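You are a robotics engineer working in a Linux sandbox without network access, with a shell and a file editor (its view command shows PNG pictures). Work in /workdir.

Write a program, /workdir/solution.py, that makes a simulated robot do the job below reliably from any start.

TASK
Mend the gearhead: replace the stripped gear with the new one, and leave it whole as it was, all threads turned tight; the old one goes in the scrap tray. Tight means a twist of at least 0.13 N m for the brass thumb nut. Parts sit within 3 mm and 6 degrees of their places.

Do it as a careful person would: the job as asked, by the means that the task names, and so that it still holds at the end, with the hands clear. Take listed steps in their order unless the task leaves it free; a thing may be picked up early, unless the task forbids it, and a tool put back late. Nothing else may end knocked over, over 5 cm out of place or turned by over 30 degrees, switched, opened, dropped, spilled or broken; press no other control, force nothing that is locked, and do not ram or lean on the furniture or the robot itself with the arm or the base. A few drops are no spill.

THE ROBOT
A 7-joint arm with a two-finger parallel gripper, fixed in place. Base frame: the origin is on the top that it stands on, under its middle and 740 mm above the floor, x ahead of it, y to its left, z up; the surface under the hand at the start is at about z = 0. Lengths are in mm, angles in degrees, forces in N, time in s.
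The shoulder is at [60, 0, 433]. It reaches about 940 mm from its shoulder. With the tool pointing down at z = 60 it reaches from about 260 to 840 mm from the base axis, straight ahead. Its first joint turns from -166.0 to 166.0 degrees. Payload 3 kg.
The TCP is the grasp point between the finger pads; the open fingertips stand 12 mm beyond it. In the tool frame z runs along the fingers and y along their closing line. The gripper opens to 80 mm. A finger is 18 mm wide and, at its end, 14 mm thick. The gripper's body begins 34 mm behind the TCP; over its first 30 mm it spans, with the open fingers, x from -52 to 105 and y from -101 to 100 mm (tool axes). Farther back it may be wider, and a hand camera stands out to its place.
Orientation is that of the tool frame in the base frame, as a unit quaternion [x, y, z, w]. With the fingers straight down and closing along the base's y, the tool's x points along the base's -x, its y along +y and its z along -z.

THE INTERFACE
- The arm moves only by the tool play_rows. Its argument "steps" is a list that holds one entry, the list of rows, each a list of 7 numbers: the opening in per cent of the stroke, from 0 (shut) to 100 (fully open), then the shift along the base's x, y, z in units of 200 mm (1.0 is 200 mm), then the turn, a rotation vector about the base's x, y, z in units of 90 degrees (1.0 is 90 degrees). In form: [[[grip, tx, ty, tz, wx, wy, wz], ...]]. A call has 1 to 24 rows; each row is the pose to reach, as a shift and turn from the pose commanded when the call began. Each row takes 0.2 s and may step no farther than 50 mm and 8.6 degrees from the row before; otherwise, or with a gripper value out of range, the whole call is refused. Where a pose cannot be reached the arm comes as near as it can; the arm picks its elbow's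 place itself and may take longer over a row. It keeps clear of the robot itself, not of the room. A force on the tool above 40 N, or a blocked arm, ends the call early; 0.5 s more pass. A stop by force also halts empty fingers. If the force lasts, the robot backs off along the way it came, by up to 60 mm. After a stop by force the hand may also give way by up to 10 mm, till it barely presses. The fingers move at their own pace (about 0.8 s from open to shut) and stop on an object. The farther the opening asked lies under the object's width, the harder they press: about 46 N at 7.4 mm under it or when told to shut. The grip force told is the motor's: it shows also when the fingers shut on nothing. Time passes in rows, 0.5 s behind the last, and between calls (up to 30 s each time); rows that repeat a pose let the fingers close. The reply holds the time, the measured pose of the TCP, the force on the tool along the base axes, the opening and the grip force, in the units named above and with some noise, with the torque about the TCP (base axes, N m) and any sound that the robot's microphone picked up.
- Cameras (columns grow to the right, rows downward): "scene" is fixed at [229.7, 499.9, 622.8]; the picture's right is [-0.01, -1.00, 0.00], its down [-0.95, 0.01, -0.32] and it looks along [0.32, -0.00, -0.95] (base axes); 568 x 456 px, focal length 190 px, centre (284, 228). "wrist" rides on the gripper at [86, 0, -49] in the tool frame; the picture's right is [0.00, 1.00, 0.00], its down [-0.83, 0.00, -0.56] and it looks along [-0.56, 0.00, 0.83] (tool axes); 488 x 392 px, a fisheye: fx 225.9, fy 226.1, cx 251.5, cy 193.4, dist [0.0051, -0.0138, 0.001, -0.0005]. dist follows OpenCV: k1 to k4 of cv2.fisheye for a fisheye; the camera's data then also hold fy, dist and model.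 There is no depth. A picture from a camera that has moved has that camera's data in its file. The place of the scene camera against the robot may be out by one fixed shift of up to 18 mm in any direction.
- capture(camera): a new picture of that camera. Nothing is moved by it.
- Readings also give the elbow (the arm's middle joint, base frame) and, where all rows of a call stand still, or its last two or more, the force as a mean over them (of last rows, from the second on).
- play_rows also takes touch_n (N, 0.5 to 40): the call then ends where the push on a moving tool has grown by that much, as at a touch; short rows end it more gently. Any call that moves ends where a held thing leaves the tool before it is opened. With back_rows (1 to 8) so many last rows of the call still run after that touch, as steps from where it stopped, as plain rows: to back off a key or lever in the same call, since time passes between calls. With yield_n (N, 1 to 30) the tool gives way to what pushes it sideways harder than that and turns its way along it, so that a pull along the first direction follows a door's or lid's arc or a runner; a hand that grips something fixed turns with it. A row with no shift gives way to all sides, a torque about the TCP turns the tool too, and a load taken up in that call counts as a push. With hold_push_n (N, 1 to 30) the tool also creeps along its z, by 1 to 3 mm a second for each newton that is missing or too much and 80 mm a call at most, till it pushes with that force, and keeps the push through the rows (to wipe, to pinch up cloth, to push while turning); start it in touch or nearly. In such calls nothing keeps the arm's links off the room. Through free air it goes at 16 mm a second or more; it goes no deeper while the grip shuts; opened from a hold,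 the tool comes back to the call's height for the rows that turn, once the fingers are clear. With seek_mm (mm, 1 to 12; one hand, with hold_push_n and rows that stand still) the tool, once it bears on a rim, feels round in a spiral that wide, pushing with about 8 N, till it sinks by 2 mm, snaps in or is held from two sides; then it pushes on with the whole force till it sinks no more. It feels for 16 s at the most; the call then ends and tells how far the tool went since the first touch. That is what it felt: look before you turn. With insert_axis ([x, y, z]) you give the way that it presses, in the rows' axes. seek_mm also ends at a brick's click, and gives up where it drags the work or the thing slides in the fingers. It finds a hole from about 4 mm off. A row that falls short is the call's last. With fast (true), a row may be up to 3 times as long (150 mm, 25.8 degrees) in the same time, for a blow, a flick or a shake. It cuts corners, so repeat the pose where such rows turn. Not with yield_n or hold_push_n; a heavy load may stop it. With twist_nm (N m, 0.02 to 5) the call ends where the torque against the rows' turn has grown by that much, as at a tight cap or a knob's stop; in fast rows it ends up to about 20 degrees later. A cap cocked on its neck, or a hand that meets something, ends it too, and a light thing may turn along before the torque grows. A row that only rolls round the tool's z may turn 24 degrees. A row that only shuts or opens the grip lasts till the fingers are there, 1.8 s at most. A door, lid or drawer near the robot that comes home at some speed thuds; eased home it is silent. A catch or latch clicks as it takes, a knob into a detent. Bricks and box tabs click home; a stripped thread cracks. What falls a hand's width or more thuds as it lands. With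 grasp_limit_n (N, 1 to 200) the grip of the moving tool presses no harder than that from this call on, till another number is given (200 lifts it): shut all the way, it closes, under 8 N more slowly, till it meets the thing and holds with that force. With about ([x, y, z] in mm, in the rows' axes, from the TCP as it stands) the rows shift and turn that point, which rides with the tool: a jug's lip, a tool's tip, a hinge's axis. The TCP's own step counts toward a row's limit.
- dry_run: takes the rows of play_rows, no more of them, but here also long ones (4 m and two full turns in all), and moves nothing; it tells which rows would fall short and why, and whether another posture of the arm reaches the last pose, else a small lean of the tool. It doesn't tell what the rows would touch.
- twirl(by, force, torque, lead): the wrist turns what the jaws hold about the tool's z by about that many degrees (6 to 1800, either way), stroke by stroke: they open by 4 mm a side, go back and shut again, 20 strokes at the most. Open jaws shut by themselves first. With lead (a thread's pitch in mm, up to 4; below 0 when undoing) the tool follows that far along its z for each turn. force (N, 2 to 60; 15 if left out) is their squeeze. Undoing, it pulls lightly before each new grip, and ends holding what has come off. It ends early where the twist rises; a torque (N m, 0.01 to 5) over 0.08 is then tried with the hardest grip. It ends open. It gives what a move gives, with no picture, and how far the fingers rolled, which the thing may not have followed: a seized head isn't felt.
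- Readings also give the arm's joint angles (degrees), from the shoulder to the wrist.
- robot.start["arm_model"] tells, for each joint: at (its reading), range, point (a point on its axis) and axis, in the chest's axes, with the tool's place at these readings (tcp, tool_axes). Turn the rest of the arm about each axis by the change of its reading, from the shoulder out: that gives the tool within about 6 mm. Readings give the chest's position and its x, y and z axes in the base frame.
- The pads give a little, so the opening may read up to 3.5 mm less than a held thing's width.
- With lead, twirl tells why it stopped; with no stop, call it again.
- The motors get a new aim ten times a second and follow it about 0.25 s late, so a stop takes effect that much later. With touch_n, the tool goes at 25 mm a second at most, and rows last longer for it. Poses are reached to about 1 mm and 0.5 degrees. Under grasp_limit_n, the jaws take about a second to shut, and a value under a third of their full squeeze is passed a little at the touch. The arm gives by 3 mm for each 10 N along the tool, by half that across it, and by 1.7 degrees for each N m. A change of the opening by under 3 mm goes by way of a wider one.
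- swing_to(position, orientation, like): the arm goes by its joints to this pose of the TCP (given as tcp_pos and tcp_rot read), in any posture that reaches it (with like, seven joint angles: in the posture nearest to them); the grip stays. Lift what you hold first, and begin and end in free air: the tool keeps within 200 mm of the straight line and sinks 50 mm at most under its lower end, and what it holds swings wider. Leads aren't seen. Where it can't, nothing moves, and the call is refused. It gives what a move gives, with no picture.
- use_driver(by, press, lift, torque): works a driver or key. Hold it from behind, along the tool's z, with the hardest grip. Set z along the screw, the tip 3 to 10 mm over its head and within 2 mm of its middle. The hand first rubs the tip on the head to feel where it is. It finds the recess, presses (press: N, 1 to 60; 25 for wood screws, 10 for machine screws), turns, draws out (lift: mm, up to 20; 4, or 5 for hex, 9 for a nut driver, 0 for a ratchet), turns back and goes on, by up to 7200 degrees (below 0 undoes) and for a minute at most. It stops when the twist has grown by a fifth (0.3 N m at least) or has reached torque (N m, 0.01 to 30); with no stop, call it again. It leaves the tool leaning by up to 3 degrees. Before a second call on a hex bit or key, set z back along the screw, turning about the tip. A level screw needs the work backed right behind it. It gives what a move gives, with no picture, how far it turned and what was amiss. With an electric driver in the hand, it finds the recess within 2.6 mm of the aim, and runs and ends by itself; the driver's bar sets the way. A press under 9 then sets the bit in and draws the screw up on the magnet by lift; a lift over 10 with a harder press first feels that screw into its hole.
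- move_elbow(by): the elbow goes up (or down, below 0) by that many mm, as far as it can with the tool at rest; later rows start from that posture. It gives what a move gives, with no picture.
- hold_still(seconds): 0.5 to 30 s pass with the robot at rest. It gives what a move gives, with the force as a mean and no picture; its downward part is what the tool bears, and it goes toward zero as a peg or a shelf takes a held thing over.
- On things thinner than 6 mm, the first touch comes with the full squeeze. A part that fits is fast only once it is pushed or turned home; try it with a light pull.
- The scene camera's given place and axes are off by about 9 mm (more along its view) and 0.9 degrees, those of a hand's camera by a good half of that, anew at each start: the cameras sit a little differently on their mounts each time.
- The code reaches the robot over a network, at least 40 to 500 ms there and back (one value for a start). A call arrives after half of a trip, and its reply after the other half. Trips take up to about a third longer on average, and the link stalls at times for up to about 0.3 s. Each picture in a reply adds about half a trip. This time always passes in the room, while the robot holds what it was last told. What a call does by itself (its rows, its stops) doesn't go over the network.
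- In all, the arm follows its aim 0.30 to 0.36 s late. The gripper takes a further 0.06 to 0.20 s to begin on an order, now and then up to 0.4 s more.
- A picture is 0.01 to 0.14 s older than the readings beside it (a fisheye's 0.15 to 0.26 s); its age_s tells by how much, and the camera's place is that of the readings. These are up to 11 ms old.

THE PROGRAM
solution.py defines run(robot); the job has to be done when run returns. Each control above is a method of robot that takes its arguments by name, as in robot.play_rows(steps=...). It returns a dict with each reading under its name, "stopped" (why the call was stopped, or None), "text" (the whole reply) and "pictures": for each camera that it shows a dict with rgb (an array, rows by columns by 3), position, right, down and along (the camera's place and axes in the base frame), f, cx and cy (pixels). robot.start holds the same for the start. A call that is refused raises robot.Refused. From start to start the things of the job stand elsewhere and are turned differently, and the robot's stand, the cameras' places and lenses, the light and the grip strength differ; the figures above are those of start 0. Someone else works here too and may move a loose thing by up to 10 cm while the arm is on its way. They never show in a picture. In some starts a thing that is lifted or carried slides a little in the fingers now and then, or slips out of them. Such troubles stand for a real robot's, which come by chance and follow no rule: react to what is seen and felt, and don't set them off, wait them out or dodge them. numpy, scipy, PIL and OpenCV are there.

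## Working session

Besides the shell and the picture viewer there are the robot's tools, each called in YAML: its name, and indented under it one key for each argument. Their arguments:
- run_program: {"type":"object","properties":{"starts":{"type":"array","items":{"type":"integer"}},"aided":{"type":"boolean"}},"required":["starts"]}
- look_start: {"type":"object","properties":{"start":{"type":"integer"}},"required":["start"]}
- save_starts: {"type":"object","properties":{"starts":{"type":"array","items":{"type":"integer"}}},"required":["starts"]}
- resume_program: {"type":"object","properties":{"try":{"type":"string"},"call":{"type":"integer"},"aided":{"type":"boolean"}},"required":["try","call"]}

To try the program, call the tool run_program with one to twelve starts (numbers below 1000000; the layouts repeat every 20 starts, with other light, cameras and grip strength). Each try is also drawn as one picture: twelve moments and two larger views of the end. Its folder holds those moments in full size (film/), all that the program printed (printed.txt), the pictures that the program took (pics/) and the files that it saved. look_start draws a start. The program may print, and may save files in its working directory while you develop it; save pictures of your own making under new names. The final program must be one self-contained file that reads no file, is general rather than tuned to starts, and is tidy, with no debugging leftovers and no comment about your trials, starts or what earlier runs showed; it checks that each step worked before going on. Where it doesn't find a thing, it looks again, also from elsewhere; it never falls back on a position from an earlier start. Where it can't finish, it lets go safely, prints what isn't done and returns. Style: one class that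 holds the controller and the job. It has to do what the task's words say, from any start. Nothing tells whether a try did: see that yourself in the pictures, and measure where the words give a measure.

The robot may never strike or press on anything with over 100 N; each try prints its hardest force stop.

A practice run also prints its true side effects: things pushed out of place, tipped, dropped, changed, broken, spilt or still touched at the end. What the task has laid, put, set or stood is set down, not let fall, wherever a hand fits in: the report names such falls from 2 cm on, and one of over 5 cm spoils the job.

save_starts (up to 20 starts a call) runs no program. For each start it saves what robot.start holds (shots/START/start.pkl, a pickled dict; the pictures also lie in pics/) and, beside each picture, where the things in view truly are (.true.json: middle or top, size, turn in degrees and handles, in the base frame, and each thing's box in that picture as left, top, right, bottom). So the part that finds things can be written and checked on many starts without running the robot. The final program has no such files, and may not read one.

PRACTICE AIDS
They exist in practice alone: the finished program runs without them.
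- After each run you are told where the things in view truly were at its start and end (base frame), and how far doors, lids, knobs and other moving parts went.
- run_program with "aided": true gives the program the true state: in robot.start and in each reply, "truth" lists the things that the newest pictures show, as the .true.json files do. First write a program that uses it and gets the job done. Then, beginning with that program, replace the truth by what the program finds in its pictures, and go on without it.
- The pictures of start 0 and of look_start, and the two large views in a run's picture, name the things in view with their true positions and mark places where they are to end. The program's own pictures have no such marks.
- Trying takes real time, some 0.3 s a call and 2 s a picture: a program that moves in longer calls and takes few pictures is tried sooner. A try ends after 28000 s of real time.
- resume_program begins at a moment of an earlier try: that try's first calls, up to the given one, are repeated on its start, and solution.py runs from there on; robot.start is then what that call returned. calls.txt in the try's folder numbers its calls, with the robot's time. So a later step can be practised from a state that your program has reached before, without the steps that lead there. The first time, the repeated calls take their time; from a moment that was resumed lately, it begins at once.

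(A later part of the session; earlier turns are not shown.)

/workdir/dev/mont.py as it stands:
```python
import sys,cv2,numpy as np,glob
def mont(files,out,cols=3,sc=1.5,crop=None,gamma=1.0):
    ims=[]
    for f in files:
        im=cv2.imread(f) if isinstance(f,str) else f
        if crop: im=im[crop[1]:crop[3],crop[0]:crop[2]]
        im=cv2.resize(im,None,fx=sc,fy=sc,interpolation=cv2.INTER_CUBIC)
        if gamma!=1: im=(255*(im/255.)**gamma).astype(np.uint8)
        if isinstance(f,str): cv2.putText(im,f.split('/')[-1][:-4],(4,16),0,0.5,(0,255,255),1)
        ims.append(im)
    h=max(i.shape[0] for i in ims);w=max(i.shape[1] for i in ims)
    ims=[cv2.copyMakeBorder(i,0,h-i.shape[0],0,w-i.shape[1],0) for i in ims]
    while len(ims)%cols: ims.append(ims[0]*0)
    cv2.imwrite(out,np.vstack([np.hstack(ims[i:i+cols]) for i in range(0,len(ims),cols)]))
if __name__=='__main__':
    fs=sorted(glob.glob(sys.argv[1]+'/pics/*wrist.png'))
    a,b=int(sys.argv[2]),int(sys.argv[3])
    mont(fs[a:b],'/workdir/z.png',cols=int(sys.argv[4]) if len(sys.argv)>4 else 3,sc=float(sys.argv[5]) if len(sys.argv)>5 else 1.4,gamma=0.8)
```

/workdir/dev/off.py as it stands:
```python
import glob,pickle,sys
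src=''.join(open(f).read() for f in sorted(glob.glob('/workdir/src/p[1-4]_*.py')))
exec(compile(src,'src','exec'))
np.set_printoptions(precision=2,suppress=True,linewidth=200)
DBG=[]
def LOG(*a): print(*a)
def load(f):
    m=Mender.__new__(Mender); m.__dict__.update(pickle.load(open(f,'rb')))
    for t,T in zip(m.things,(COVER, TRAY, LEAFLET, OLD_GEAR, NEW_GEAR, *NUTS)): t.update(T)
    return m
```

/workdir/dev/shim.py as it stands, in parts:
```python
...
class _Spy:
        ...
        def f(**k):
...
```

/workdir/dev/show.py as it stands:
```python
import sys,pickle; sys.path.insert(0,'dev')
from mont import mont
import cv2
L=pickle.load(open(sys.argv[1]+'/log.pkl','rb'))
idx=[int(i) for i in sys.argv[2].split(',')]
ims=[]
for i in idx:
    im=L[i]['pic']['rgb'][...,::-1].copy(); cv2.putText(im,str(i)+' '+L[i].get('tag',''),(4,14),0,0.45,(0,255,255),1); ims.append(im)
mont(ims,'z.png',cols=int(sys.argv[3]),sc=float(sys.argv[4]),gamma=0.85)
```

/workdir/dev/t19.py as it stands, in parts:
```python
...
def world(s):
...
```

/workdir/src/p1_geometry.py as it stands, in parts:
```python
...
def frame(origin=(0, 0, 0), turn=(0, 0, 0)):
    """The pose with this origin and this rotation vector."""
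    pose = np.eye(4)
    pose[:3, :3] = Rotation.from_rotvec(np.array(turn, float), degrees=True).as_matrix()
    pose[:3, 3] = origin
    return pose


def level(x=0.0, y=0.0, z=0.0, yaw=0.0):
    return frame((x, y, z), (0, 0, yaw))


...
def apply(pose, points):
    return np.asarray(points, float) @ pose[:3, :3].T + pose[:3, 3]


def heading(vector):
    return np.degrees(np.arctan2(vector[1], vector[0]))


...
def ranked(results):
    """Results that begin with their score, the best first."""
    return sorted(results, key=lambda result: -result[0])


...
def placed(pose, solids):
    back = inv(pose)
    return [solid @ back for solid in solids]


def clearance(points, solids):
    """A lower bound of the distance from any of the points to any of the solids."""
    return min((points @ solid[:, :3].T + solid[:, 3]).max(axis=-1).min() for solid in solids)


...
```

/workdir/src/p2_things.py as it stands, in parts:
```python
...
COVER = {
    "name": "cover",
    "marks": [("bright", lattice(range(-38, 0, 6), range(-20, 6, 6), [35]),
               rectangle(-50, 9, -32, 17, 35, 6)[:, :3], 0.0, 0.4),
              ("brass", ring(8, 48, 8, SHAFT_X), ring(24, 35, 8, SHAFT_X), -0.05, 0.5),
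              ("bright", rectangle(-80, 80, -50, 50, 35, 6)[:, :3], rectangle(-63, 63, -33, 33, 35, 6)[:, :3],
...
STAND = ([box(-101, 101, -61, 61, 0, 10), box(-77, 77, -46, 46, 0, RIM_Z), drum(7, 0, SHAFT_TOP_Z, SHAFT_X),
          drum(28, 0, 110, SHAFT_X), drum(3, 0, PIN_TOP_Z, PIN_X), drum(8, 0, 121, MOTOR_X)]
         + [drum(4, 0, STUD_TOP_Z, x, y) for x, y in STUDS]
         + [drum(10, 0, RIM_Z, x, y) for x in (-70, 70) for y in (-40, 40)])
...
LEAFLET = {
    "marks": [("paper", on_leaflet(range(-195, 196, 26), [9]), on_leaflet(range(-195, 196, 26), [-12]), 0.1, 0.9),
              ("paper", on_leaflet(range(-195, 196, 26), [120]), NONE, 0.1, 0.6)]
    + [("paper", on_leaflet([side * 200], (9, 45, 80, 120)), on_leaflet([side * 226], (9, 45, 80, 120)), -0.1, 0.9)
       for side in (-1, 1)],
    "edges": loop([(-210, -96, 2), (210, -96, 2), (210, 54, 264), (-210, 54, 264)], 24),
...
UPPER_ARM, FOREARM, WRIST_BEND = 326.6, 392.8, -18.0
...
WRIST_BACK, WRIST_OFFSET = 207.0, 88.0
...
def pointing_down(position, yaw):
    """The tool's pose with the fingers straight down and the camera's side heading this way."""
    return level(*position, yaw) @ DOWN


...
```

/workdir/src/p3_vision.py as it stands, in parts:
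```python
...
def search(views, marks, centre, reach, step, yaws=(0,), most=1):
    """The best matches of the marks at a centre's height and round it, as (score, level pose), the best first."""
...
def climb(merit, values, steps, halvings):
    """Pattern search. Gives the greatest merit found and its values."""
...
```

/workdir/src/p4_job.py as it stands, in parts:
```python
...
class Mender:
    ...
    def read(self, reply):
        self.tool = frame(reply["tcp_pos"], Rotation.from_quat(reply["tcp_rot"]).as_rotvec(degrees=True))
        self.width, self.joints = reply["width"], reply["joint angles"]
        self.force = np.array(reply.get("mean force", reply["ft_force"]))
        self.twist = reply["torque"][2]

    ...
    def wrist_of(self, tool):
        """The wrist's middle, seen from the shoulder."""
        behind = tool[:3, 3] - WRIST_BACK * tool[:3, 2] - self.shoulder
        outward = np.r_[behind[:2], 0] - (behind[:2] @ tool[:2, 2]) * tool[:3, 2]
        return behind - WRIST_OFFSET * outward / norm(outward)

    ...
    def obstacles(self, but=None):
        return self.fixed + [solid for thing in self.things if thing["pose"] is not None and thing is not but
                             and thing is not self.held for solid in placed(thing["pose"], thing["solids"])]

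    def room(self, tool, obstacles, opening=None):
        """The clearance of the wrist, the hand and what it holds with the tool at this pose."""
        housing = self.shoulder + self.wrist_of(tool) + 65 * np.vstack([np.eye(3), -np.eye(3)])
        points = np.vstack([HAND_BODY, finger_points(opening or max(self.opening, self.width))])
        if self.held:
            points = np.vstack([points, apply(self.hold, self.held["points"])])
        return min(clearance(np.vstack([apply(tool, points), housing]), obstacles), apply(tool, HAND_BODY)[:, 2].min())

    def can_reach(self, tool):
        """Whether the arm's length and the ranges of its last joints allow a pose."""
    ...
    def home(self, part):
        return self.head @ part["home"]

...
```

```bash
cd /workdir && cat > dev/t22.py <<'E'
exec(open('dev/t19.py').read().split("if __name__")[0])
from multiprocessing import Pool
def job(a):
    s,ly,x,y,z,cover=a
    m,T=world(s); m.leaflet['pose']=m.head@level(0,ly); m.opening=m.width=5
    if cover: m.cover['pose']=m.home(m.cover)
    obs=m.obstacles(); p=apply(m.head,(x,y,z)); best=[]
    def pose(v): 
        r=frame(p,(v[1],v[2],0))@pointing_down((0,0,0),v[0]); return r@level(z=-12)
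    def merit(v):
        g=pose(v); return m.room(g,obs,5)-50*(not m.can_reach(g))
    c=[(merit((yaw,a,b)),(yaw,a,b)) for yaw in range(0,360,15) for a in range(-60,61,15) for b in range(-60,61,15)]
    r=ranked(climb(merit,v,(7,7,7),2) for _,v in ranked(c)[:4])[0]
    g=pose(r[1]); d=g[:3,:3].T@(0,0,-1)
    return '%3.0f(%3.0f,%3.0f)'%(r[0],np.degrees(np.arctan2(d[0],d[2])),np.degrees(np.arcsin(d[1])))
with Pool(8) as P:
  for z,cover in ((27,0),(8,0),(8,1)):
    for ly in (220,255):
      print('tip z',z,'cover',cover,'leaflet',ly)
      ys=[y for y in (75,90,105,125,145) if y<ly-97-8]; xs=(0,40,76,110,160)
      r=P.map(job,[(9,ly,x,y,z,cover) for y in ys for x in xs])
      for i,y in enumerate(ys): print('  ',y,*r[i*5:i*5+5])
E
nproc; time OMP_NUM_THREADS=1 python3 dev/t22.py
```

```text
2
tip z 27 cover 0 leaflet 220
   75  -2(-31,  0)  -2(-31,  0)  10(-16,-29)  16(-16,-16)  31( -6, 20)
   90  -4(-22,  0)  -4(-22,  0)   8( -2,-30)  16( -4,-22)  25(-16, 16)
   105 -10(-15,  0) -10(-19, -6)   4(  4,-14)  14(  7,-12)  21( 10,-16)
tip z 27 cover 0 leaflet 255
   75   2(-37, -1)   2(-37, -0)  14(-26,-22)  17(-32, -7)  41(-21,-12)
   90   6(-32,  1)   6(-32,  1)  16(-10,-28)  21(-24, -3)  39(-11,-13)
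   105   7(-28,  0)   7(-28,  3)  13( -3,-31)  28( -4,-22)  39(  0,-12)
   125   1(-17,  0)   1(-15,  3)  11( 14,-19)  24(  6, -4)  34( 12,-17)
   145   6(-28,  4)   6(-28,  5)  11( 22, -7)  17( 24, -1)  18( 24, -0)
tip z 8 cover 0 leaflet 220
   75 -14(-31,  0) -11(  1,-33)   5(-11,-23)   6(-14,-22)  26( -2,-15)
   90 -20(-37,-25) -15( 10,-28)   4(  2,-25)  12(  1,-19)  22(  7,-14)
   105 -20(-22, 13) -16(-12, 10)   1( 11,-15)  10( 11, -9)  12( 14,-11)
tip z 8 cover 0 leaflet 255
   75  -9(-41,  4)  -6( -8,-30)   5(-26,-19)   8(-38,-10)  34(-17, -7)
   90  -5(-34, -1)  -5(-34, -1)  10(-10,-21)  20(-16,-13)  35( -5, -9)
   105  -4(-29, -1)  -4(-29,  1)   8( -1,-18)  23( -0,-15)  31(  2,-11)
   125  -3(-20,  0)  -4(-13,  7)   7( 12,-12)  20( 12,-13)  25( 14,-11)
   145  -2(-27, 18)  -2(-32, -9)   4( 20, -3)   8( 18, -0)   9( 22, -0)
tip z 8 cover 1 leaflet 220
   75 -16(-29,  3) -11(  1,-33)   5(-11,-23)   6(-14,-22)  26( -2,-15)
   90 -20(-37,-25) -15( 10,-28)   4(  2,-25)  12(  1,-19)  22(  7,-14)
   105 -20(-22, 13) -16(-12, 10)   1( 11,-17)  10( 11, -9)  12( 14,-11)
tip z 8 cover 1 leaflet 255
   75 -10(-45,  8)  -5(-11,-29)   5(-26,-19)   8(-38,-10)  34(-17, -7)
   90  -6(-38, -9)  -5( 27, 15)  10(-10,-21)  20(-16,-13)  35( -5, -9)
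   105  -4(-29, -1)  -4(-29,  1)   8( -1,-18)  23( -0,-15)  31(  2,-11)
   125  -3(-20,  0)  -4(-13,  7)   6(  5, -4)  20( 12,-13)  25( 14,-11)
   145  -9( -2,  0)  -7( 15,  5)   4( 20, -3)   8( 18, -0)   9( 22, -0)
real	6m10.336s
user	12m0.163s
sys	0m0.455s
```

```bash
cd /workdir && cat > solution.py <<'E'
import numpy as np
def run(robot):
    def show(o,tag):
        print(tag,o.get('time_s'),o.get('tcp_pos'),o.get('width'),[(np.subtract(t['centre'],o['tcp_pos']).round(1).tolist(),t['tilt']) for t in o.get('truth',[]) if 'stripped' in t['name']],o['stopped'])
    show(robot.start,'s')
    for k in range(3): show(robot.play_rows(steps=[[[0,0,0,0,0,0,0]]*3]),'still')
    for k in range(3):
        show(robot.play_rows(steps=[[[0,.15*i,.15*i,0,0,0,0] for i in range(1,4)]]),'fast')
        show(robot.play_rows(steps=[[[0,-.15*i,-.15*i,0,0,0,0] for i in range(1,4)]]),'fast')
E
for s in 35 36 47; do echo == $s; grep -B7 -A6 "TROUBLE" runs/025_start$s/log.txt | cut -c1-140 | grep -v "results\|STEP" ; done
```

```text
== 35
[198 491s p44] seek -0.794 [-0.52  1.16 -0.8 ]
[199 492s p44] seat -0.794 [-0.7  1.6  0.7]
[214 552s p44] snug 9 0.030 0.818
[224 564s p44] tighten True [0.08, 0.1, 0.07, 0.26, 0.26]
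[230 571s p46]   at home 0.638 [ 1.27 -1.23  7.25]
[230 571s p46] locate thumb nut 0.678 [296.51 482.8  148.25] 0.000 TRUE [297.0, 486.0, 153.0] 0 50.000
[230 571s p46] TROUBLE the thumb nut is not home
[235 583s p48]   at home 0.766 [-0.74 -0.51 -0.25]
[235 583s p48] locate thumb nut 0.806 [297.01 484.8  141.  ] 0.000 TRUE [297.0, 486.0, 153.0] 0 50.000
[237 586s p49] sighting thumb nut 0.644 [297.14 485.05 141.  ] [0.12 0.25 0.  ]
[253 656s p50]   TRUE in hand thumb nut [-0.6  0.4 14.1] 0
== 36
[135 348s p27] seat -0.294 [-0.6  2.   0.9]
[141 357s p29]   at home 0.520 [-0.75 -0.25  0.75]
[141 357s p29] locate new gear 0.560 [456.46 320.22  98.  ] 0.000 TRUE [456.0, 320.0, 115.0] 0 66.000
[145 367s p31] locate cover 0.948 [500.47 139.65  -0.18] 0.133 TRUE [500.0, 140.0, 24.0] 0 -15.000
[147 369s p32] sighting cover 0.009 [501.95 139.57  -0.18] [ 1.48 -0.08 -0.  ]
[147 369s p32] TROUBLE the cover is not where it was
[151 378s p33] untwist -29.000 -1.000 -0.300 0.600
[153 380s p34] locate cover 0.068 [625.15 112.15  -2.37] 5.398 TRUE [451.0, 55.0, 24.0] 0 -15.000
[155 383s p35] locate cover 0.304 [453.83  59.74   0.84] 2.946 TRUE [451.0, 55.0, 24.0] 0 -15.000
[161 395s p38] locate cover 0.953 [451.65  54.72  -0.13] 0.116 TRUE [451.0, 55.0, 24.0] 0 -15.000
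[163 397s p39] sighting cover 0.880 [451.67  54.93  -0.13] [0.01 0.21 0.  ]
--
[186 435s p43] locate cover 0.931 [470.5 320.5 106. ] 0.000 TRUE [470.0, 321.0, 130.0] 0 0.000
[190 441s p45] locate thumb nut 0.847 [666.9  169.72   0.  ] 0.000 TRUE [666.0, 170.0, 12.0] 0 21.000
[192 444s p46] sighting thumb nut 0.843 [666.9  169.85   0.  ] [0.   0.12 0.  ]
[198 452s p47]   TRUE in hand thumb nut [ 0.5  0.  12.3] 1
[199 455s p47]   TRUE in hand thumb nut [-22.4  49.2 206.5] 90
[199 455s p47] TROUBLE the thumb nut has left the fingers
[205 464s p49] locate thumb nut 0.757 [615.73 209.38   9.8 ] 90.000 TRUE [624.0, 201.0, 10.0] 90 43.000
[205 464s p49] stand_up (np.float64(-45.00000000000003), array([14.14, 14.14,  0.  ])) 19.600 50.000 14.208
[207 470s p50] sighting thumb nut 0.826 [616.36 208.88   9.8 ] [ 0.62 -0.5   0.  ]
[214 480s p51]   TRUE in hand thumb nut [-5.9 -0.2 10.9] 90
[215 484s p51]   TRUE in hand thumb nut [-6.   0.2 10. ] 20
[216 484s p52] park [665.71 170.09   0.  ] 0 0
[217 486s p52] TROUBLE stopped in row 3: the arm was blocked; the commanded pose is now the measured one
[219 492s p52]   TRUE in hand thumb nut [-6.2 -0.1 10.1] 70
[220 492s p53] park [665.71 170.09   0.  ] 0 96
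[222 496s p53] set_down 0.268
[228 504s p55] locate thumb nut 0.747 [672.28 175.97   9.8 ] 90.000 TRUE [663.0, 167.0, 10.0] 90 -45.000
== 47
[243 611s p45] locate thumb nut 0.847 [-64.63 586.29   0.  ] 0.000 TRUE [-65.0, 587.0, 12.0] 0 -54.000
[245 614s p46] sighting thumb nut 0.860 [-64.   585.79   0.  ] [ 0.62 -0.5   0.  ]
[251 624s p47]   TRUE in hand thumb nut [-1.2 -0.2 13.2] 1
[253 628s p48] slide thumb nut [ 0.11 -0.    0.04] [-0. -3.  0.]
[257 635s p48] seat 0.992 [-0.8 -0.4  0.8]
[271 697s p48] snug 9 0.350 -36.969
[272 699s p48] TROUBLE the arm fell short of a pose
[277 707s p50]   at home 0.668 [0.99 0.89 1.25]
[277 707s p50] locate thumb nut 0.708 [193.4  423.73 141.  ] 0.000 TRUE [193.0, 424.0, 153.0] 0 44.000
[279 713s p51] sighting thumb nut 0.534 [192.9  423.73 141.  ] [-0.5  0.   0. ]
[299 792s p52]   TRUE in hand thumb nut [ 0.  -0.3 13.1] 0
```

resume_program:
  try: "runs/025_start28"
  call: 104
  aided: true

```text
start 28: the program ran to its end; ended at 315 s after 9 calls; force stops 0; side effects: none; picture: runs/026_start28/film.png
truly, at the start (base frame, mm): steel output gear middle [478.0, 26.0, 134.0], turned -135.0 degrees; new gear middle [395.0, 160.0, 17.0], turned 84.0 degrees; gearhead cover middle [495.0, 43.0, 130.0], turned -135.0 degrees; brass thumb nut middle [554.0, 63.0, 153.0], turned -135.0 degrees; brass thumb nut middle [436.0, 22.0, 153.0], turned -135.0 degrees; scrap tray top [700.0, 191.0, 4.0], turned -135.0 degrees; mounting block middle [467.0, 269.0, 10.0], turned -122.0 degrees
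truly, at the end (base frame, mm): steel output gear middle [479.0, 27.0, 134.0], turned -135.0 degrees; new gear middle [395.0, 160.0, 17.0], turned 84.0 degrees; gearhead cover middle [332.0, 314.0, 24.0], turned -90.0 degrees; brass thumb nut middle [541.0, 208.0, 12.0], turned -92.0 degrees; brass thumb nut middle [584.0, 314.0, 12.0], turned -120.0 degrees; stripped gear middle [505.0, 53.0, 115.0], turned -134.0 degrees; scrap tray top [700.0, 191.0, 4.0], turned -135.0 degrees; gearhead case middle [495.0, 43.0, 83.0], turned -135.0 degrees; leaflet middle [642.0, -120.0, 133.0], turned -135.0 degrees; mounting block middle [467.0, 269.0, 10.0], turned -122.0 degrees; scrap tray middle [700.0, 191.0, 20.0], turned -135.0 degrees; dirty worm wheel middle [198.0, -113.0, 14.0], turned -122.0 degrees
s 300.8 [507.2, 55.5, 220.1] 16.9 [] None
still 302.3 [507.2, 55.5, 220.0] 16.9 [] None
still 303.8 [507.2, 55.5, 220.0] 16.9 [] None
still 305.2 [507.2, 55.5, 220.0] 16.9 [] None
fast 306.7 [595.7, 146.3, 220.1] 16.9 [] None
fast 308.3 [506.5, 54.2, 220.3] 16.9 [] None
fast 309.7 [598.5, 144.0, 219.9] 16.1 [] None
fast 311.7 [505.8, 53.3, 217.8] 0.1 [] stopped in row 3: the held thing left the tool; the commanded pose is now the measured one
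fast 313.1 [597.4, 142.7, 217.8] 0.1 [] None
fast 314.5 [505.7, 53.2, 219.1] 0.1 [] None
```

```bash
cd /workdir && awk '$1>=270 && $1<=274' runs/025_start47/trace.txt | cut -c1-290; echo;  awk '$1>=213 && $1<=220' runs/025_start36/trace.txt | cut -c1-250; echo; awk '$1>=224 && $1<=235' runs/025_start35/trace.txt | cut -c1-150; grep "stand_up\|locate thumb\| park \|TROUBLE" runs/025_start23/log.txt | tail -32 | cut -c1-150
```

```text
270 play_ 2  t 694.3 [191.7, 424.7, 168.6] yaw 61.3 [-0.1  0.2] F [0.3, -0.2, -0.2] Tz 0.03 w 26.9 0.1 j [43, 17, 26, 146, -22, 20, -153]  
271 play_ 22 {'twist_nm': 0.1} t 697.0 [192.4, 424.8, 168.3] yaw -70.3 [ 0.  -0.2] F [1.3, 0.3, 0.8] Tz 0.35 w 18.3 31.3 j [72, 15, 0, 147, 0, 18, -37] stopped in row 8: the torque grew by the amount asked; the commanded pose is now the measu 
272 play_ 3  t 699.0 [192.3, 424.8, 168.2] yaw -61.2 [ 0.1 -0.1] F [0.06, 0.35, 0.13] Tz -0.03 w 27.4 0.0 j [70, 15, 2, 147, -2, 18, -44]  
273 play_ 10 {'touch_n': 20} t 701.9 [191.3, 424.2, 213.0] yaw -61.2 [ 0.1 -0.1] F [0.5, 0.0, 0.5] Tz 0.01 w 27.4 0.0 j [70, 7, 3, 148, -1, 24, -45]  
274 play_ 4  t 704.1 [165.5, 473.1, 260.6] yaw -60.2 [-0.  0.] F [-0.22, 0.2, 0.25] Tz 0.0 w 27.4 0.0 j [72, 6, 6, 140, -1, 34, -42]  

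213 pic 51 [('brass thumb', [624.0, 201.0, 10.0], 90), ('brass thumb', [665.0, 94.0, 12.0], 0)]
214 play_ 8 {'touch_n': 15} t 479.7 [638.4, 187.3, 53.2] yaw -44.9 [14.1 14.2] F [-0.3, -0.4, -0.6] Tz 0.0 w 18.9 40.9 j [-9, 56, 25, 99, -8, 40, -121]  
215 play_ 17  t 484.0 [665.2, 172.8, 94.0] yaw -89.7 [-50.2  -0.3] F [0.23, -0.17, -0.03] Tz 0.03 w 18.9 40.6 j [40, 60, -16, 82, -31, 68, -42]  
216 pic 52 [('brass thumb', [665.0, 169.0, 83.0], 20), ('brass thumb', [665.0, 94.0, 12.0], 0)]
217 play_ 3  t 485.5 [667.6, 173.1, 48.9] yaw -90.6 [-50.2   0.3] F [0.6, 0.3, 0.4] Tz -0.03 w 18.9 41.5 j [39, 67, -16, 76, -30, 68, -41] stopped in row 3: the arm was blocked; the commanded pose is now the measured one 
218 play_ 10 {'touch_n': 20} t 488.3 [667.8, 174.0, 93.7] yaw -90.6 [-50.2   0.3] F [-0.3, -1.2, -0.5] Tz 0.0 w 18.9 40.7 j [40, 61, -16, 81, -31, 69, -42]  
219 play_ 14  t 492.0 [661.5, 165.7, 91.1] yaw -135.1 [-0.2 -0.1] F [-0.17, 0.36, -0.6] Tz -0.01 w 18.9 40.9 j [15, 45, 0, 107, -1, 28, -29]  
220 pic 53 [('brass thumb', [666.0, 170.0, 81.0], 70), ('brass thumb', [665.0, 94.0, 12.0], 0)]

224 play_ 2  t 564.4 [297.4, 484.2, 167.3] yaw -95.7 [0.  0.2] F [-2.0, -1.3, -0.1] Tz 0.26 w 18.5 47.2 j [80, 26, -14, 128, 14, 27, -31]  
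225 play_ 3  t 565.9 [298.7, 484.6, 168.2] yaw -96.2 [0.  0.2] F [-0.62, -0.5, -0.51] Tz 0.02 w 27.4 0.1 j [80, 26, -15, 128, 14, 27, -30]  
226 play_ 3  t 567.3 [298.8, 485.1, 200.2] yaw -96.2 [0.  0.2] F [0.1, -0.3, 0.4] Tz -0.02 w 27.4 0.0 j [81, 22, -16, 129, 12, 31, -28]  
227 play_ 4  t 569.2 [306.2, 537.4, 260.8] yaw -100.2 [-0.  -0.5] F [0.12, -0.03, 0.42] Tz -0.03 w 27.4 0.0 j [82, 21, -17, 118, 9, 42, -20]  
228 pic 45 [('steel outpu', [271.0, 406.0, 134.0], 0), ('new gear', [271.0, 443.0, 115.0], 0), ('gearhead co', [271.0, 429.0, 130.0], 0), ('brass thum
229 play_ 5  t 571.4 [292.3, 448.9, 229.3] yaw -99.7 [-0.1  0.1] F [-0.31, -0.52, -0.26] Tz 0.01 w 27.4 0.1 j [80, 13, -17, 136, 8, 31, -23]  
230 pic 46 [('steel outpu', [271.0, 406.0, 134.0], 0), ('new gear', [271.0, 443.0, 115.0], 0), ('gearhead co', [271.0, 429.0, 130.0], 0), ('brass thum
231 play_ 10 {'touch_n': 20} t 577.5 [292.7, 449.6, 274.0] yaw -99.7 [-0.1  0.1] F [0.0, -0.5, 0.0] Tz -0.02 w 27.4 0.0 j [81, 7, -18, 136, 4, 38, -20
232 play_ 5  t 579.7 [304.9, 538.4, 261.6] yaw -100.2 [-0.1  0.1] F [0.23, 0.68, -0.1] Tz -0.02 w 27.4 0.0 j [83, 21, -18, 118, 10, 42, -21]  
233 pic 47 [('steel outpu', [271.0, 406.0, 134.0], 0), ('new gear', [271.0, 443.0, 115.0], 0), ('gearhead co', [271.0, 429.0, 130.0], 0), ('brass thum
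234 play_ 8  t 582.8 [271.4, 460.0, 230.9] yaw -139.9 [ 0.4 -0.1] F [-0.21, -0.16, -0.27] Tz 0.0 w 27.4 0.1 j [90, 14, -23, 136, 10, 31, 18]  
235 pic 48 [('steel outpu', [271.0, 406.0, 134.0], 0), ('new gear', [271.0, 443.0, 115.0], 0), ('gearhead co', [271.0, 429.0, 130.0], 0), ('brass thum
[291 696s p58] stand_up (np.float64(-45.00000000000002), array([5.3, 5.3, 0. ])) 19.600 -20.000 15.271
[302 715s p61] park [635.21 191.02   0.  ] 0 96
[310 729s p63] locate thumb nut 0.756 [642.7 184.3   9.8] 90.000 TRUE [634.0, 192.0, 10.0] 90 45.000
[310 729s p63] stand_up (np.float64(-45.00000000000002), array([5.3, 5.3, 0. ])) 19.600 -20.000 15.957
[321 747s p66] park [635.21 191.02   0.  ] 0 96
[329 761s p68] locate thumb nut 0.761 [641.6  185.16   9.8 ] 90.000 TRUE [632.0, 193.0, 10.0] 90 45.000
[329 761s p68] stand_up (np.float64(-45.00000000000002), array([5.3, 5.3, 0. ])) 19.600 -20.000 14.861
[339 776s p71] park [635.21 191.02   0.  ] 0 96
[347 791s p73] locate thumb nut 0.760 [643.61 186.05   9.8 ] 90.000 TRUE [634.0, 194.0, 10.0] 90 45.000
[347 791s p73] stand_up (np.float64(-45.00000000000002), array([5.3, 5.3, 0. ])) 19.600 -20.000 16.867
[356 806s p75] TROUBLE the thumb nut has left the fingers
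[363 819s p77] locate thumb nut 0.414 [477.65 219.11 148.51] 78.000 TRUE [414.0, 248.0, 153.0] 0 -164.000
[366 827s p78] locate thumb nut 0.621 [585.   143.45   9.8 ] 90.000 TRUE [594.0, 150.0, 10.0] 90 -49.000
[366 827s p78] stand_up (np.float64(-50.00000000000001), array([15.32, 12.86,  0.  ])) 24.000 0.000 11.263
[376 846s p81] park [635.21 191.02   0.  ] 0 96
[384 859s p83] locate thumb nut 0.643 [631.81 186.12   9.8 ] 90.000 TRUE [634.0, 197.0, 10.0] 90 165.000
[384 859s p83] stand_up (np.float64(-12.5), array([1.62, 7.32, 0.  ])) 24.000 0.000 35.464
[394 878s p86] park [635.21 191.02   0.  ] 0 96
[402 891s p88] locate thumb nut 0.652 [634.26 186.26   9.8 ] 90.000 TRUE [637.0, 197.0, 10.0] 90 166.000
[402 891s p88] stand_up (np.float64(-14.999999999999998), array([1.29, 4.83, 0.  ])) 24.000 0.000 31.417
[412 909s p91] park [635.21 191.02   0.  ] 0 96
[420 923s p93] locate thumb nut 0.690 [635.93 185.31   9.8 ] 90.000 TRUE [638.0, 196.0, 10.0] 90 165.000
[420 923s p93] stand_up (np.float64(-12.499999999999998), array([1.08, 4.88, 0.  ])) 24.000 0.000 32.761
[429 942s p95] TROUBLE the thumb nut has left the fingers
[435 953s p97] locate thumb nut 0.398 [476.66 221.27 148.51] 78.000 TRUE [414.0, 248.0, 153.0] 0 -164.000
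[437 959s p98] locate thumb nut 0.170 [530.52 204.5  145.  ] 0.000 TRUE [414.0, 248.0, 153.0] 0 -164.000
[440 968s p99] locate thumb nut 0.362 [535.18 192.78  19.8 ] 90.000 TRUE [642.0, 194.0, 10.0] 90 165.000
[446 980s p102] locate thumb nut 0.648 [639.56 183.08   9.8 ] 90.000 TRUE [642.0, 194.0, 10.0] 90 165.000
[446 980s p102] stand_up (np.float64(-105.00000000000001), array([-43.47,  11.65,   0.  ])) 19.600 -20.000 2.780
[458 1006s p105] park [635.21 191.02   0.  ] 0 96
[466 1020s p107] locate thumb nut 0.874 [642.44 193.29   0.  ] 0.000 TRUE [642.0, 193.0, 12.0] 0 -4.000
[508 1130s p112] locate thumb nut 0.632 [526.02 194.25 141.  ] 0.000 TRUE [526.0, 194.0, 153.0] 0 -41.000
```

```bash
cd /workdir && sed -n 1,60p dev/lib.py; cat > dev/t23.py <<'E'
exec(open('dev/off.py').read())
m=load('runs/025_start36/state_186.pkl')
def pts(j):
    pose=np.eye(4); out=[]
    for reading, at, point, axis in zip(j, m.arm["at"], m.arm["point"], m.arm["axis"]):
        out.append(apply(pose,point)+(0,0,433)); pose = pose @ frame(point, np.multiply(axis, reading - at)) @ frame(np.negative(point))
    return out,pose@frame(m.arm['tcp'])
p,T=pts([39, 67, -16, 76, -30, 68, -41]); print(np.round(p),T[:3,3]+(0,0,433))
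tool=frame((667.6,173.1,48.9),(-50.2,.3,0))@pointing_down((0,0,0),-90.6)
w=m.shoulder+m.wrist_of(tool); print('model wrist',w)
cov=placed(m.cover['pose'],COVER['solids'])+placed(m.head,STAND)
print(clearance(w[None],cov),[round(clearance(q[None],cov)) for q in p], m.room(tool,m.obstacles(),19))
print(clearance(w[None],placed(m.leaflet['pose'],LEAFLET['solids'])),np.round(m.arm['point']),m.arm['at'])
E
python3 dev/t23.py;  python3 dev/show.py runs/025_start35 45,46 2 1.5
```

```text
import glob,pickle,json,time,sys
src=''.join(open(f).read() for f in sorted(glob.glob('/workdir/src/p[1-3]_*.py')))
exec(compile(src,'src','exec'))
np.set_printoptions(precision=2,suppress=True,linewidth=200)
sys.path.insert(0,'/workdir/dev')
from mont import mont
def truth_of(L):
    T={}
    for l in L:
        for t in l.get('truth') or []:
            if 'centre' in t or 'top' in t: T.setdefault(t['name'],t)
    return T
def draw(view,thing,pose,sc=3,pad=25):
    im=cv2.resize(np.asarray(view['rgb'])[...,::-1],None,fx=sc,fy=sc,interpolation=cv2.INTER_CUBIC)
    im=(255*(im/255.)**.8).astype(np.uint8)
    if 'drums' in thing:
        e=np.vstack([ring(r,z,int(16+1.4*r)) for r,*zs in thing['drums'] for z in zs]+[ring(3,0),ring(3,thing['drums'][-1][2])])
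        e=e[~hidden(e,apply(inv(pose),camera_pose(view)[:3,3]),[s+(0,0,0,.2) for s in thing['solids']])]
    else: e=visible_edges(view,thing,pose)
    if not len(e): return im[:50,:50]
    uv=project(view,apply(pose,e[:,:3]))
    for u in uv: cv2.circle(im,tuple((((u+.5)*sc-.5)*16).astype(int)),16,(0,255,0),-1,cv2.LINE_AA,4)
    a=np.maximum((uv.min(0)-pad)*sc,0).astype(int); b=((uv.max(0)+pad)*sc).astype(int)
    return im[a[1]:b[1],a[0]:b[0]]
DBG=[]
[[ 60.   0. 433.]
 [ 60.   0. 433.]
 [286. 183. 556.]
 [324. 185. 483.]
 [612. 293. 239.]
 [612. 293. 239.]
 [672. 254. 120.]] [673.06 177.23  56.02]
model wrist [585.5  313.81 203.99]
58.11708943176609 [335, 335, 380, 307, 86, 86, 110] 8.76946966747057
216.10660542700944 [[ 60.   0.   0.]
 [ 60.   0.   0.]
 [ 24.  -7. 314.]
 [103.  12. 324.]
 [431.  86. 120.]
 [431.  86. 120.]
 [516. 106.  13.]] [10.81, -6.76, 2.2, 140.16, 0.36, 46.59, 12.75]
```

View /workdir/z.png

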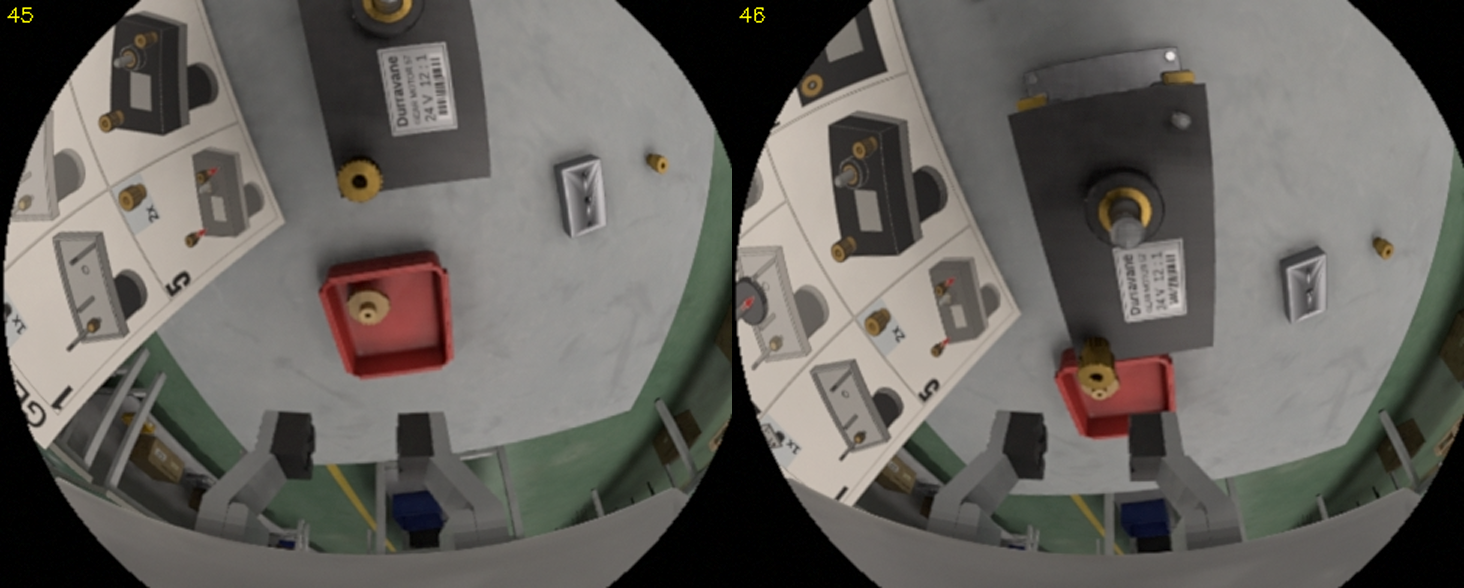

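```bash
cd /workdir && ls runs/025_start36/film; python3 - <<'E'
import cv2,glob,numpy as np
f=sorted(glob.glob('runs/025_start36/film/*'))
im=[cv2.imread(x) for x in f]; print([i.shape for i in im][:14])
h=[cv2.resize(im[k],(640,int(640*im[k].shape[0]/im[k].shape[1]))) for k in (1,4,7,8)]
cv2.imwrite('z.png',np.vstack([np.hstack(h[:2]),np.hstack(h[2:])]))
E
```

```text
00_0s.png
01_30s.png
02_78s.png
03_102s.png
04_131s.png
05_193s.png
06_240s.png
07_337s.png
08_420s.png
09_524s.png
10_731s.png
11_775s.png
[(400, 640, 3), (400, 640, 3), (400, 640, 3), (400, 640, 3), (400, 640, 3), (400, 640, 3), (400, 640, 3), (400, 640, 3), (400, 640, 3), (400, 640, 3), (400, 640, 3), (400, 640, 3)]
```

View /workdir/z.png

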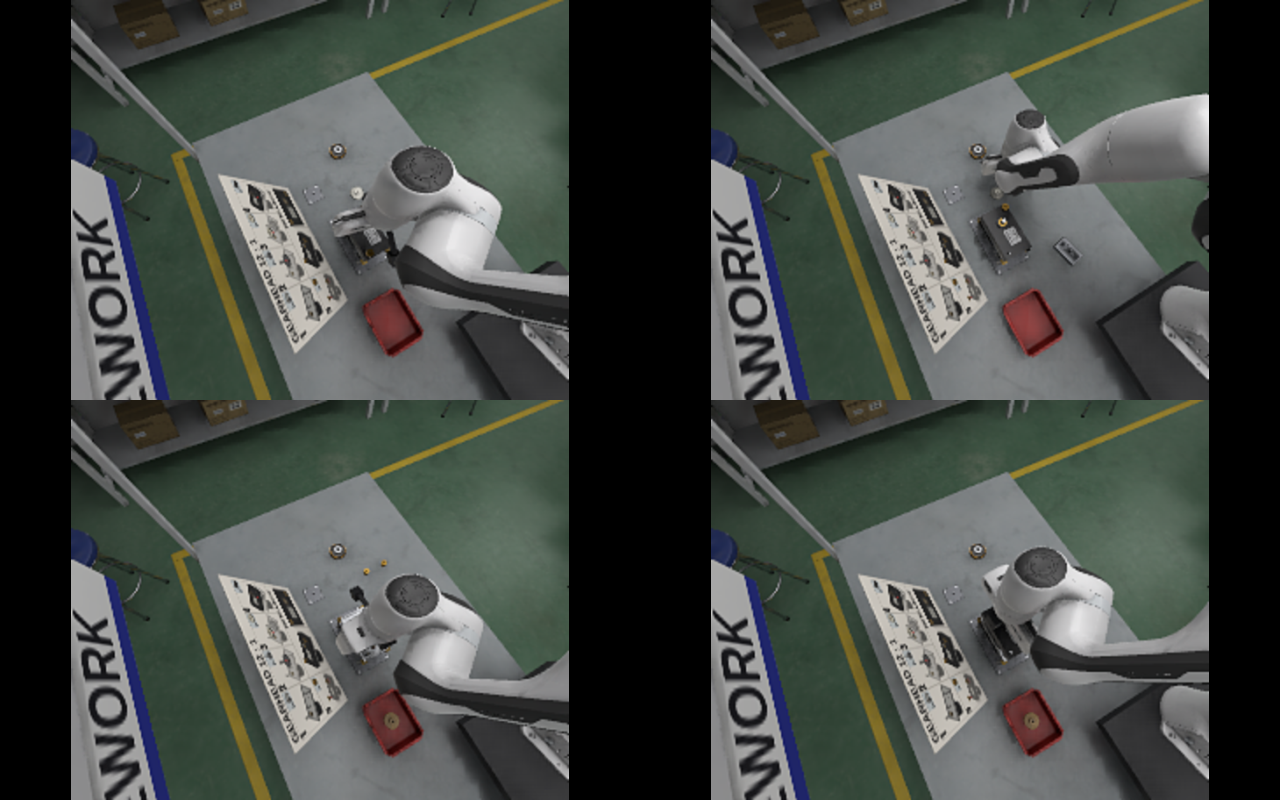

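```bash
cd /workdir && cat > dev/t24.py <<'E'
exec(open('dev/off.py').read())
import re
m=load('runs/025_start36/state_186.pkl')
def fk(j):
    pose=np.eye(4); out=[];ax=[]
    for reading, at, point, axis in zip(j, m.arm["at"], m.arm["point"], m.arm["axis"]):
        out.append(apply(pose,point)); ax.append(pose[:3,:3]@axis); pose = pose @ frame(point, np.multiply(axis, reading - at)) @ frame(np.negative(point))
    return out,ax,pose@frame(m.arm['tcp'])
def model(tool,least):
    z=tool[:3,2]; behind=tool[:3,3]-WRIST_BACK*z-m.shoulder; w=m.wrist_of(tool)
    span,out=norm(w),norm(w[:2]); h=np.r_[w[:2]/out,0]
    sag=np.degrees(np.arccos(np.clip((span**2+FOREARM**2-UPPER_ARM**2)/(2*span*FOREARM),-1,1)))
    pitch=heading((out,w[2]))-sag; bend=pitch+heading((z@h,-z[2]))
    p=np.radians(pitch+max(least-bend,0)); f=h*np.cos(p)+(0,0,np.sin(p))
    o=f-(f@z)*z; o/=norm(o); return behind-88*o,np.cross(o,z),bend
R=[]
for f in glob.glob('runs/02[0-5]*/trace.txt')+glob.glob('runs/014*/trace.txt'):
  for l in open(f):
    g=re.search(r"\[([-\d., ]+)\] yaw (\S+) \[ *(\S+) +(\S+) *\].* j \[(.*?)\]",l)
    if not g: continue
    sw=np.array([float(g[3]),float(g[4]),0]); P=np.array(eval(g[1]))
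    if P[2]>110 or (norm(sw)<8 and np.random.rand()>.1): continue
    tool=frame(P,sw)@pointing_down((0,0,0),float(g[2])); j=eval(g[5]); p,ax,T=fk(j)
    if norm(T[:3,3]+(0,0,433)-P)>25: continue
    w=p[5]+(0,0,433)-m.shoulder; s=ax[5]*np.sign(ax[5]@np.cross(p[6]-p[5],tool[:3,2]))
    R.append([norm(sw),j[2],norm(m.wrist_of(tool)-w)]+[norm(a+85*b-w-85*s) for a,b,_ in (model(tool,k) for k in (10,25,40,60,200))])
R=np.array(R); 
for sel in (R[:,0]<8,R[:,0]>=8):
    print(sel.sum()); print(np.percentile(R[sel,2:],[50,80,95],axis=0).round())
E
python3 dev/t24.py
```

```text
153
[[ 16.  21.  21.  21.  21. 242.]
 [ 29.  41.  41.  41.  39. 245.]
 [ 55.  75.  75.  75.  75. 248.]]
292
[[ 26.  26.  23.  22.  16. 235.]
 [ 46.  54.  50.  39.  35. 242.]
 [ 59.  90.  82.  83.  80. 247.]]
```

```bash
cd /workdir && python3 - <<'E'
s=open('dev/t24.py').read()
s=s.replace("p=np.radians(pitch+max(least-bend,0)); f=h*np.cos(p)+(0,0,np.sin(p))","f=np.r_[behind[:2]/norm(behind[:2]),-least]").replace("(10,25,40,60,200)","(0,.3,.5,.6,.75)")
open('dev/t24.py','w').write(s)
E
python3 dev/t24.py
```

```text
155
[[13. 17. 17. 17. 17. 17.]
 [26. 36. 36. 36. 36. 36.]
 [50. 69. 69. 69. 69. 69.]]
292
[[26. 36. 26. 23. 22. 21.]
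 [46. 64. 44. 36. 33. 31.]
 [59. 82. 79. 77. 75. 76.]]
```

```bash
cd /workdir && for s in 47 21 25 23 30 34; do echo "== $s"; awk '/STEP fit the new/,/STEP tighten the first/' runs/025_start$s/log.txt | grep "seat\|twist \|seek\|STEP put" | sed 's/^\[[0-9]* [0-9]*s p[0-9]*\] //; s/\[.*//; s/STEP put the cover back/\nCOVER/' | tr '\n' ';' | sed 's/\.\([0-9]\)[0-9]*/.\1/g; s/ ;/;/g; s/;;/\n/'; echo; done; awk '$1>=158 && $1<=186' runs/025_start47/trace.txt | cut -c1-135
```

```text
== 47
seat 35.7;seek 0.1;seat 0.1
COVER;untwist 34.5 6.5 11.0 0.6;seat 17.0;twist 1.5 16.6;seat 16.0;twist -3 15.7;seat 14.6;twist 4.5 13.6;seat 10.8;twist -6 9.7;seat 8.8;twist 3 6.9;seat 4.2;twist 0 3.7;seat 3.1;twist 1.5 2.8;seat 0.7;
== 21
seat 35.0;seek -0.2;seat -0.2
COVER;untwist 39.6 11.6 11.7 0.4;seat 15.6;twist 1.5 15.9;seat 14.7;twist -3 12.9;seat 9.1;twist 4.5 6.7;seat 3.4;twist -6 0.9;seat 0.5;
== 25
seat 35.3;seek 19.1;seat 18.6;twist 8 16.6;seat 15.6;twist -16 12.6;seat 9.1;twist -16 6.0;seat 3.3;twist 24 -0.1;seat -0.1
COVER;seat 16.8;twist 1.5 16.5;seat 10.0;twist -3 7.3;seat 1.4;
== 23
seat 35.8;seek 23.2;seat 23.0;twist 8 22.3;seat 22.0;twist -16 21.0;seat 19.9;twist -16 17.2;seat 14.6;twist 24 13.0;seat 11.3;twist 16 8.9;seat -0.1;untwist 28.0 0.0 14.9 0.3
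COVER;seat 37.6;seek 0.5;seat 0.4;
== 30
untwist 33.0 5.0 5.0 0.5;untwist -58.0 -30.0 -27.7 0.2;untwist skipped 62.2 0.0 45.3;untwist 72.8 44.8 43.3 0.5;untwist 43.3 15.3 15.4 0.5;seat 34.0;seek -0.1;seat -0.1;untwist 34.7 6.7 8.4 0.3
COVER;untwist 39.4 11.4 14.0 0.4;;COVER;untwist -51.1 -23.1 -51.1 0.1;untwist -51.1 -23.1 -51.1 0.2;untwist -51.1 -23.1 -51.1 0.1;untwist -51.1 -23.1 -51.1 0.1;untwist -51.1 -23.1 -51.1 0.1;untwist -51.1 -23.1 -51.1 0.2;untwist -42.3 -14.3 -15.8 0.3;seat 14.9;twist 1.5 13.7;seat 3.5;twist -3 1.9;seat 0.8;untwist 37.6 9.6 10.6 0.7;
== 34
seat 35.8;seek -0.0;seat -0.0
COVER;untwist 38.8 10.8 10.1 0.3;seat 16.2;twist 1.5 16.0;seat 15.9;twist -3 13.3;seat 4.8;twist 4.5 2.6;seat 1.9;twist -6 0.5;seat 0.6;
158 play_ 2  t 430.0 [219.8, 454.8, 235.4] yaw -0.2 [ 0.6 -0.5] F [-0.9, -0.2, -2.4] Tz 0.0 w 32.1 42.4 j [95, 9, -23, 142, 7, 29, -114
159 play_ 2  t 431.3 [220.1, 456.4, 229.7] yaw -0.2 [ 0.6 -0.5] F [-0.2, -0.8, -2.8] Tz -0.02 w 32.1 41.9 j [94, 10, -23, 141, 8, 29, -
160 play_ 2  t 432.6 [219.7, 454.5, 212.4] yaw 0.3 [ 0.9 -0.5] F [-0.2, 0.1, -2.9] Tz 0.0 w 32.1 42.1 j [93, 13, -21, 142, 10, 26, -117
161 play_ 2  t 434.0 [220.9, 456.3, 204.5] yaw -0.1 [ 0.8 -0.5] F [-0.2, -0.7, -2.5] Tz 0.01 w 32.1 41.9 j [93, 14, -20, 141, 11, 25, -
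162 play_ 2  t 435.3 [220.6, 456.2, 197.2] yaw -0.2 [ 0.8 -0.5] F [-0.8, -0.8, -3.0] Tz 0.02 w 32.1 42.2 j [92, 16, -20, 141, 12, 24, -
163 play_ 23 {'touch_n': 3} t 439.2 [219.7, 455.9, 171.6] yaw -0.1 [ 0.7 -0.5] F [1.5, 0.0, -2.9] Tz -0.01 w 32.1 42.5 j [90, 20, -17, 
164 play_ 3  t 440.7 [219.7, 456.0, 171.8] yaw -0.2 [ 0.7 -0.5] F [0.83, 0.18, -2.73] Tz -0.03 w 32.1 41.8 j [90, 19, -17, 140, 15, 21,
165 play_ 1 {'hold_push_n': 4} t 441.9 [220.7, 455.6, 171.4] yaw -1.6 [ 0.3 -0.5] F [2.8, -1.2, 1.7] Tz 0.11 w 32.1 42.0 j [90, 20, -17
166 play_ 10 {'touch_n': 3} t 443.2 [220.2, 455.8, 170.7] yaw -1.6 [ 0.5 -0.6] F [3.0, -0.9, -2.1] Tz 0.07 w 32.1 41.9 j [90, 20, -17, 
167 play_ 3  t 444.8 [219.7, 455.6, 171.1] yaw -1.6 [ 0.5 -0.6] F [2.82, 0.52, -1.39] Tz 0.02 w 32.1 42.2 j [90, 20, -17, 140, 15, 21, 
168 play_ 2 {'hold_push_n': 4} t 446.1 [220.3, 455.8, 170.3] yaw 0.7 [ 0.7 -0.8] F [3.4, 1.6, -0.3] Tz -0.19 w 32.1 41.9 j [89, 20, -16
169 play_ 10 {'touch_n': 3} t 447.5 [220.2, 455.5, 169.3] yaw 1.0 [ 0.5 -0.6] F [0.7, -0.7, -3.1] Tz 0.02 w 32.1 42.1 j [89, 20, -16, 1
170 play_ 3  t 449.1 [220.1, 455.5, 170.0] yaw 1.0 [ 0.5 -0.6] F [0.36, 0.76, -2.92] Tz 0.0 w 32.1 41.6 j [89, 20, -16, 140, 14, 21, -1
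171 play_ 2 {'hold_push_n': 4} t 450.4 [220.0, 455.8, 168.1] yaw -2.6 [ 0.9 -0.7] F [0.2, 0.1, 0.7] Tz 0.4 w 32.1 41.7 j [89, 20, -16, 
172 play_ 9 {'touch_n': 3} t 451.9 [219.2, 455.4, 165.3] yaw -3.0 [ 0.9 -0.5] F [-0.2, 2.2, -4.1] Tz 0.24 w 32.1 41.7 j [89, 20, -16, 1
173 play_ 3  t 453.4 [219.2, 455.4, 165.5] yaw -3.0 [ 0.8 -0.5] F [-0.74, 1.43, -3.96] Tz 0.18 w 32.1 41.5 j [89, 20, -16, 140, 15, 20,
174 play_ 3 {'hold_push_n': 4} t 455.0 [219.9, 456.0, 164.1] yaw 2.2 [ 1.2 -0.6] F [-1.2, 0.5, 2.5] Tz -0.29 w 32.1 42.3 j [87, 20, -14
175 play_ 7 {'touch_n': 3} t 456.2 [220.0, 455.6, 163.3] yaw 2.5 [ 0.9 -0.4] F [-0.1, -0.1, -2.9] Tz -0.01 w 32.1 41.8 j [87, 20, -14, 
176 play_ 3  t 457.7 [220.2, 455.8, 163.7] yaw 2.4 [ 0.4 -0.3] F [0.46, 0.48, -2.64] Tz -0.04 w 32.1 41.5 j [87, 21, -14, 140, 14, 20, 
177 play_ 2 {'hold_push_n': 4} t 459.1 [219.8, 456.4, 161.6] yaw 0.5 [ 0.6 -0.5] F [-0.6, 1.6, -0.3] Tz 0.41 w 32.1 42.4 j [87, 21, -14
178 play_ 5 {'touch_n': 3} t 460.5 [219.9, 456.1, 159.0] yaw -0.0 [ 0.3 -0.5] F [0.0, 0.7, -2.4] Tz -0.03 w 32.1 41.8 j [87, 21, -14, 1
179 play_ 3  t 462.0 [219.9, 456.3, 159.4] yaw -0.0 [ 0.3 -0.3] F [0.45, -0.1, -2.6] Tz -0.05 w 32.1 42.3 j [87, 21, -14, 140, 14, 20, 
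180 play_ 1 {'hold_push_n': 4} t 463.1 [219.9, 456.3, 158.5] yaw -0.0 [ 0.3 -0.3] F [0.4, -0.2, -2.5] Tz 0.0 w 32.1 41.9 j [87, 22, -14
181 play_ 4 {'touch_n': 3} t 464.4 [219.8, 456.5, 157.9] yaw 0.1 [ 0.3 -0.5] F [0.4, -1.0, -3.1] Tz 0.01 w 32.1 41.9 j [87, 22, -14, 14
182 play_ 3  t 465.9 [219.9, 456.5, 158.0] yaw -0.1 [ 0.3 -0.3] F [0.51, -2.24, -2.57] Tz 0.2 w 32.1 42.6 j [87, 22, -14, 140, 15, 20, 
183 play_ 1 {'hold_push_n': 4} t 467.0 [220.1, 456.5, 157.5] yaw -1.1 [ 0.5 -0.2] F [-1.1, -3.3, 0.1] Tz 0.35 w 32.1 41.9 j [87, 22, -1
184 play_ 3 {'touch_n': 3} t 468.6 [220.8, 456.9, 155.5] yaw -1.5 [ 0.3 -0.2] F [0.2, -0.5, -3.1] Tz 0.03 w 32.1 41.9 j [87, 22, -14, 1
185 play_ 3  t 470.3 [220.7, 457.7, 155.5] yaw -1.9 [ 0.6 -0.6] F [0.14, -0.27, -0.42] Tz 0.01 w 46.9 0.1 j [87, 22, -14, 139, 15, 19, 
186 play_ 3  t 471.8 [220.3, 455.8, 186.9] yaw -1.8 [ 0.6 -0.6] F [-1.2, 0.2, -0.3] Tz 0.0 w 46.9 0.0 j [88, 17, -16, 141, 11, 23, -115
```

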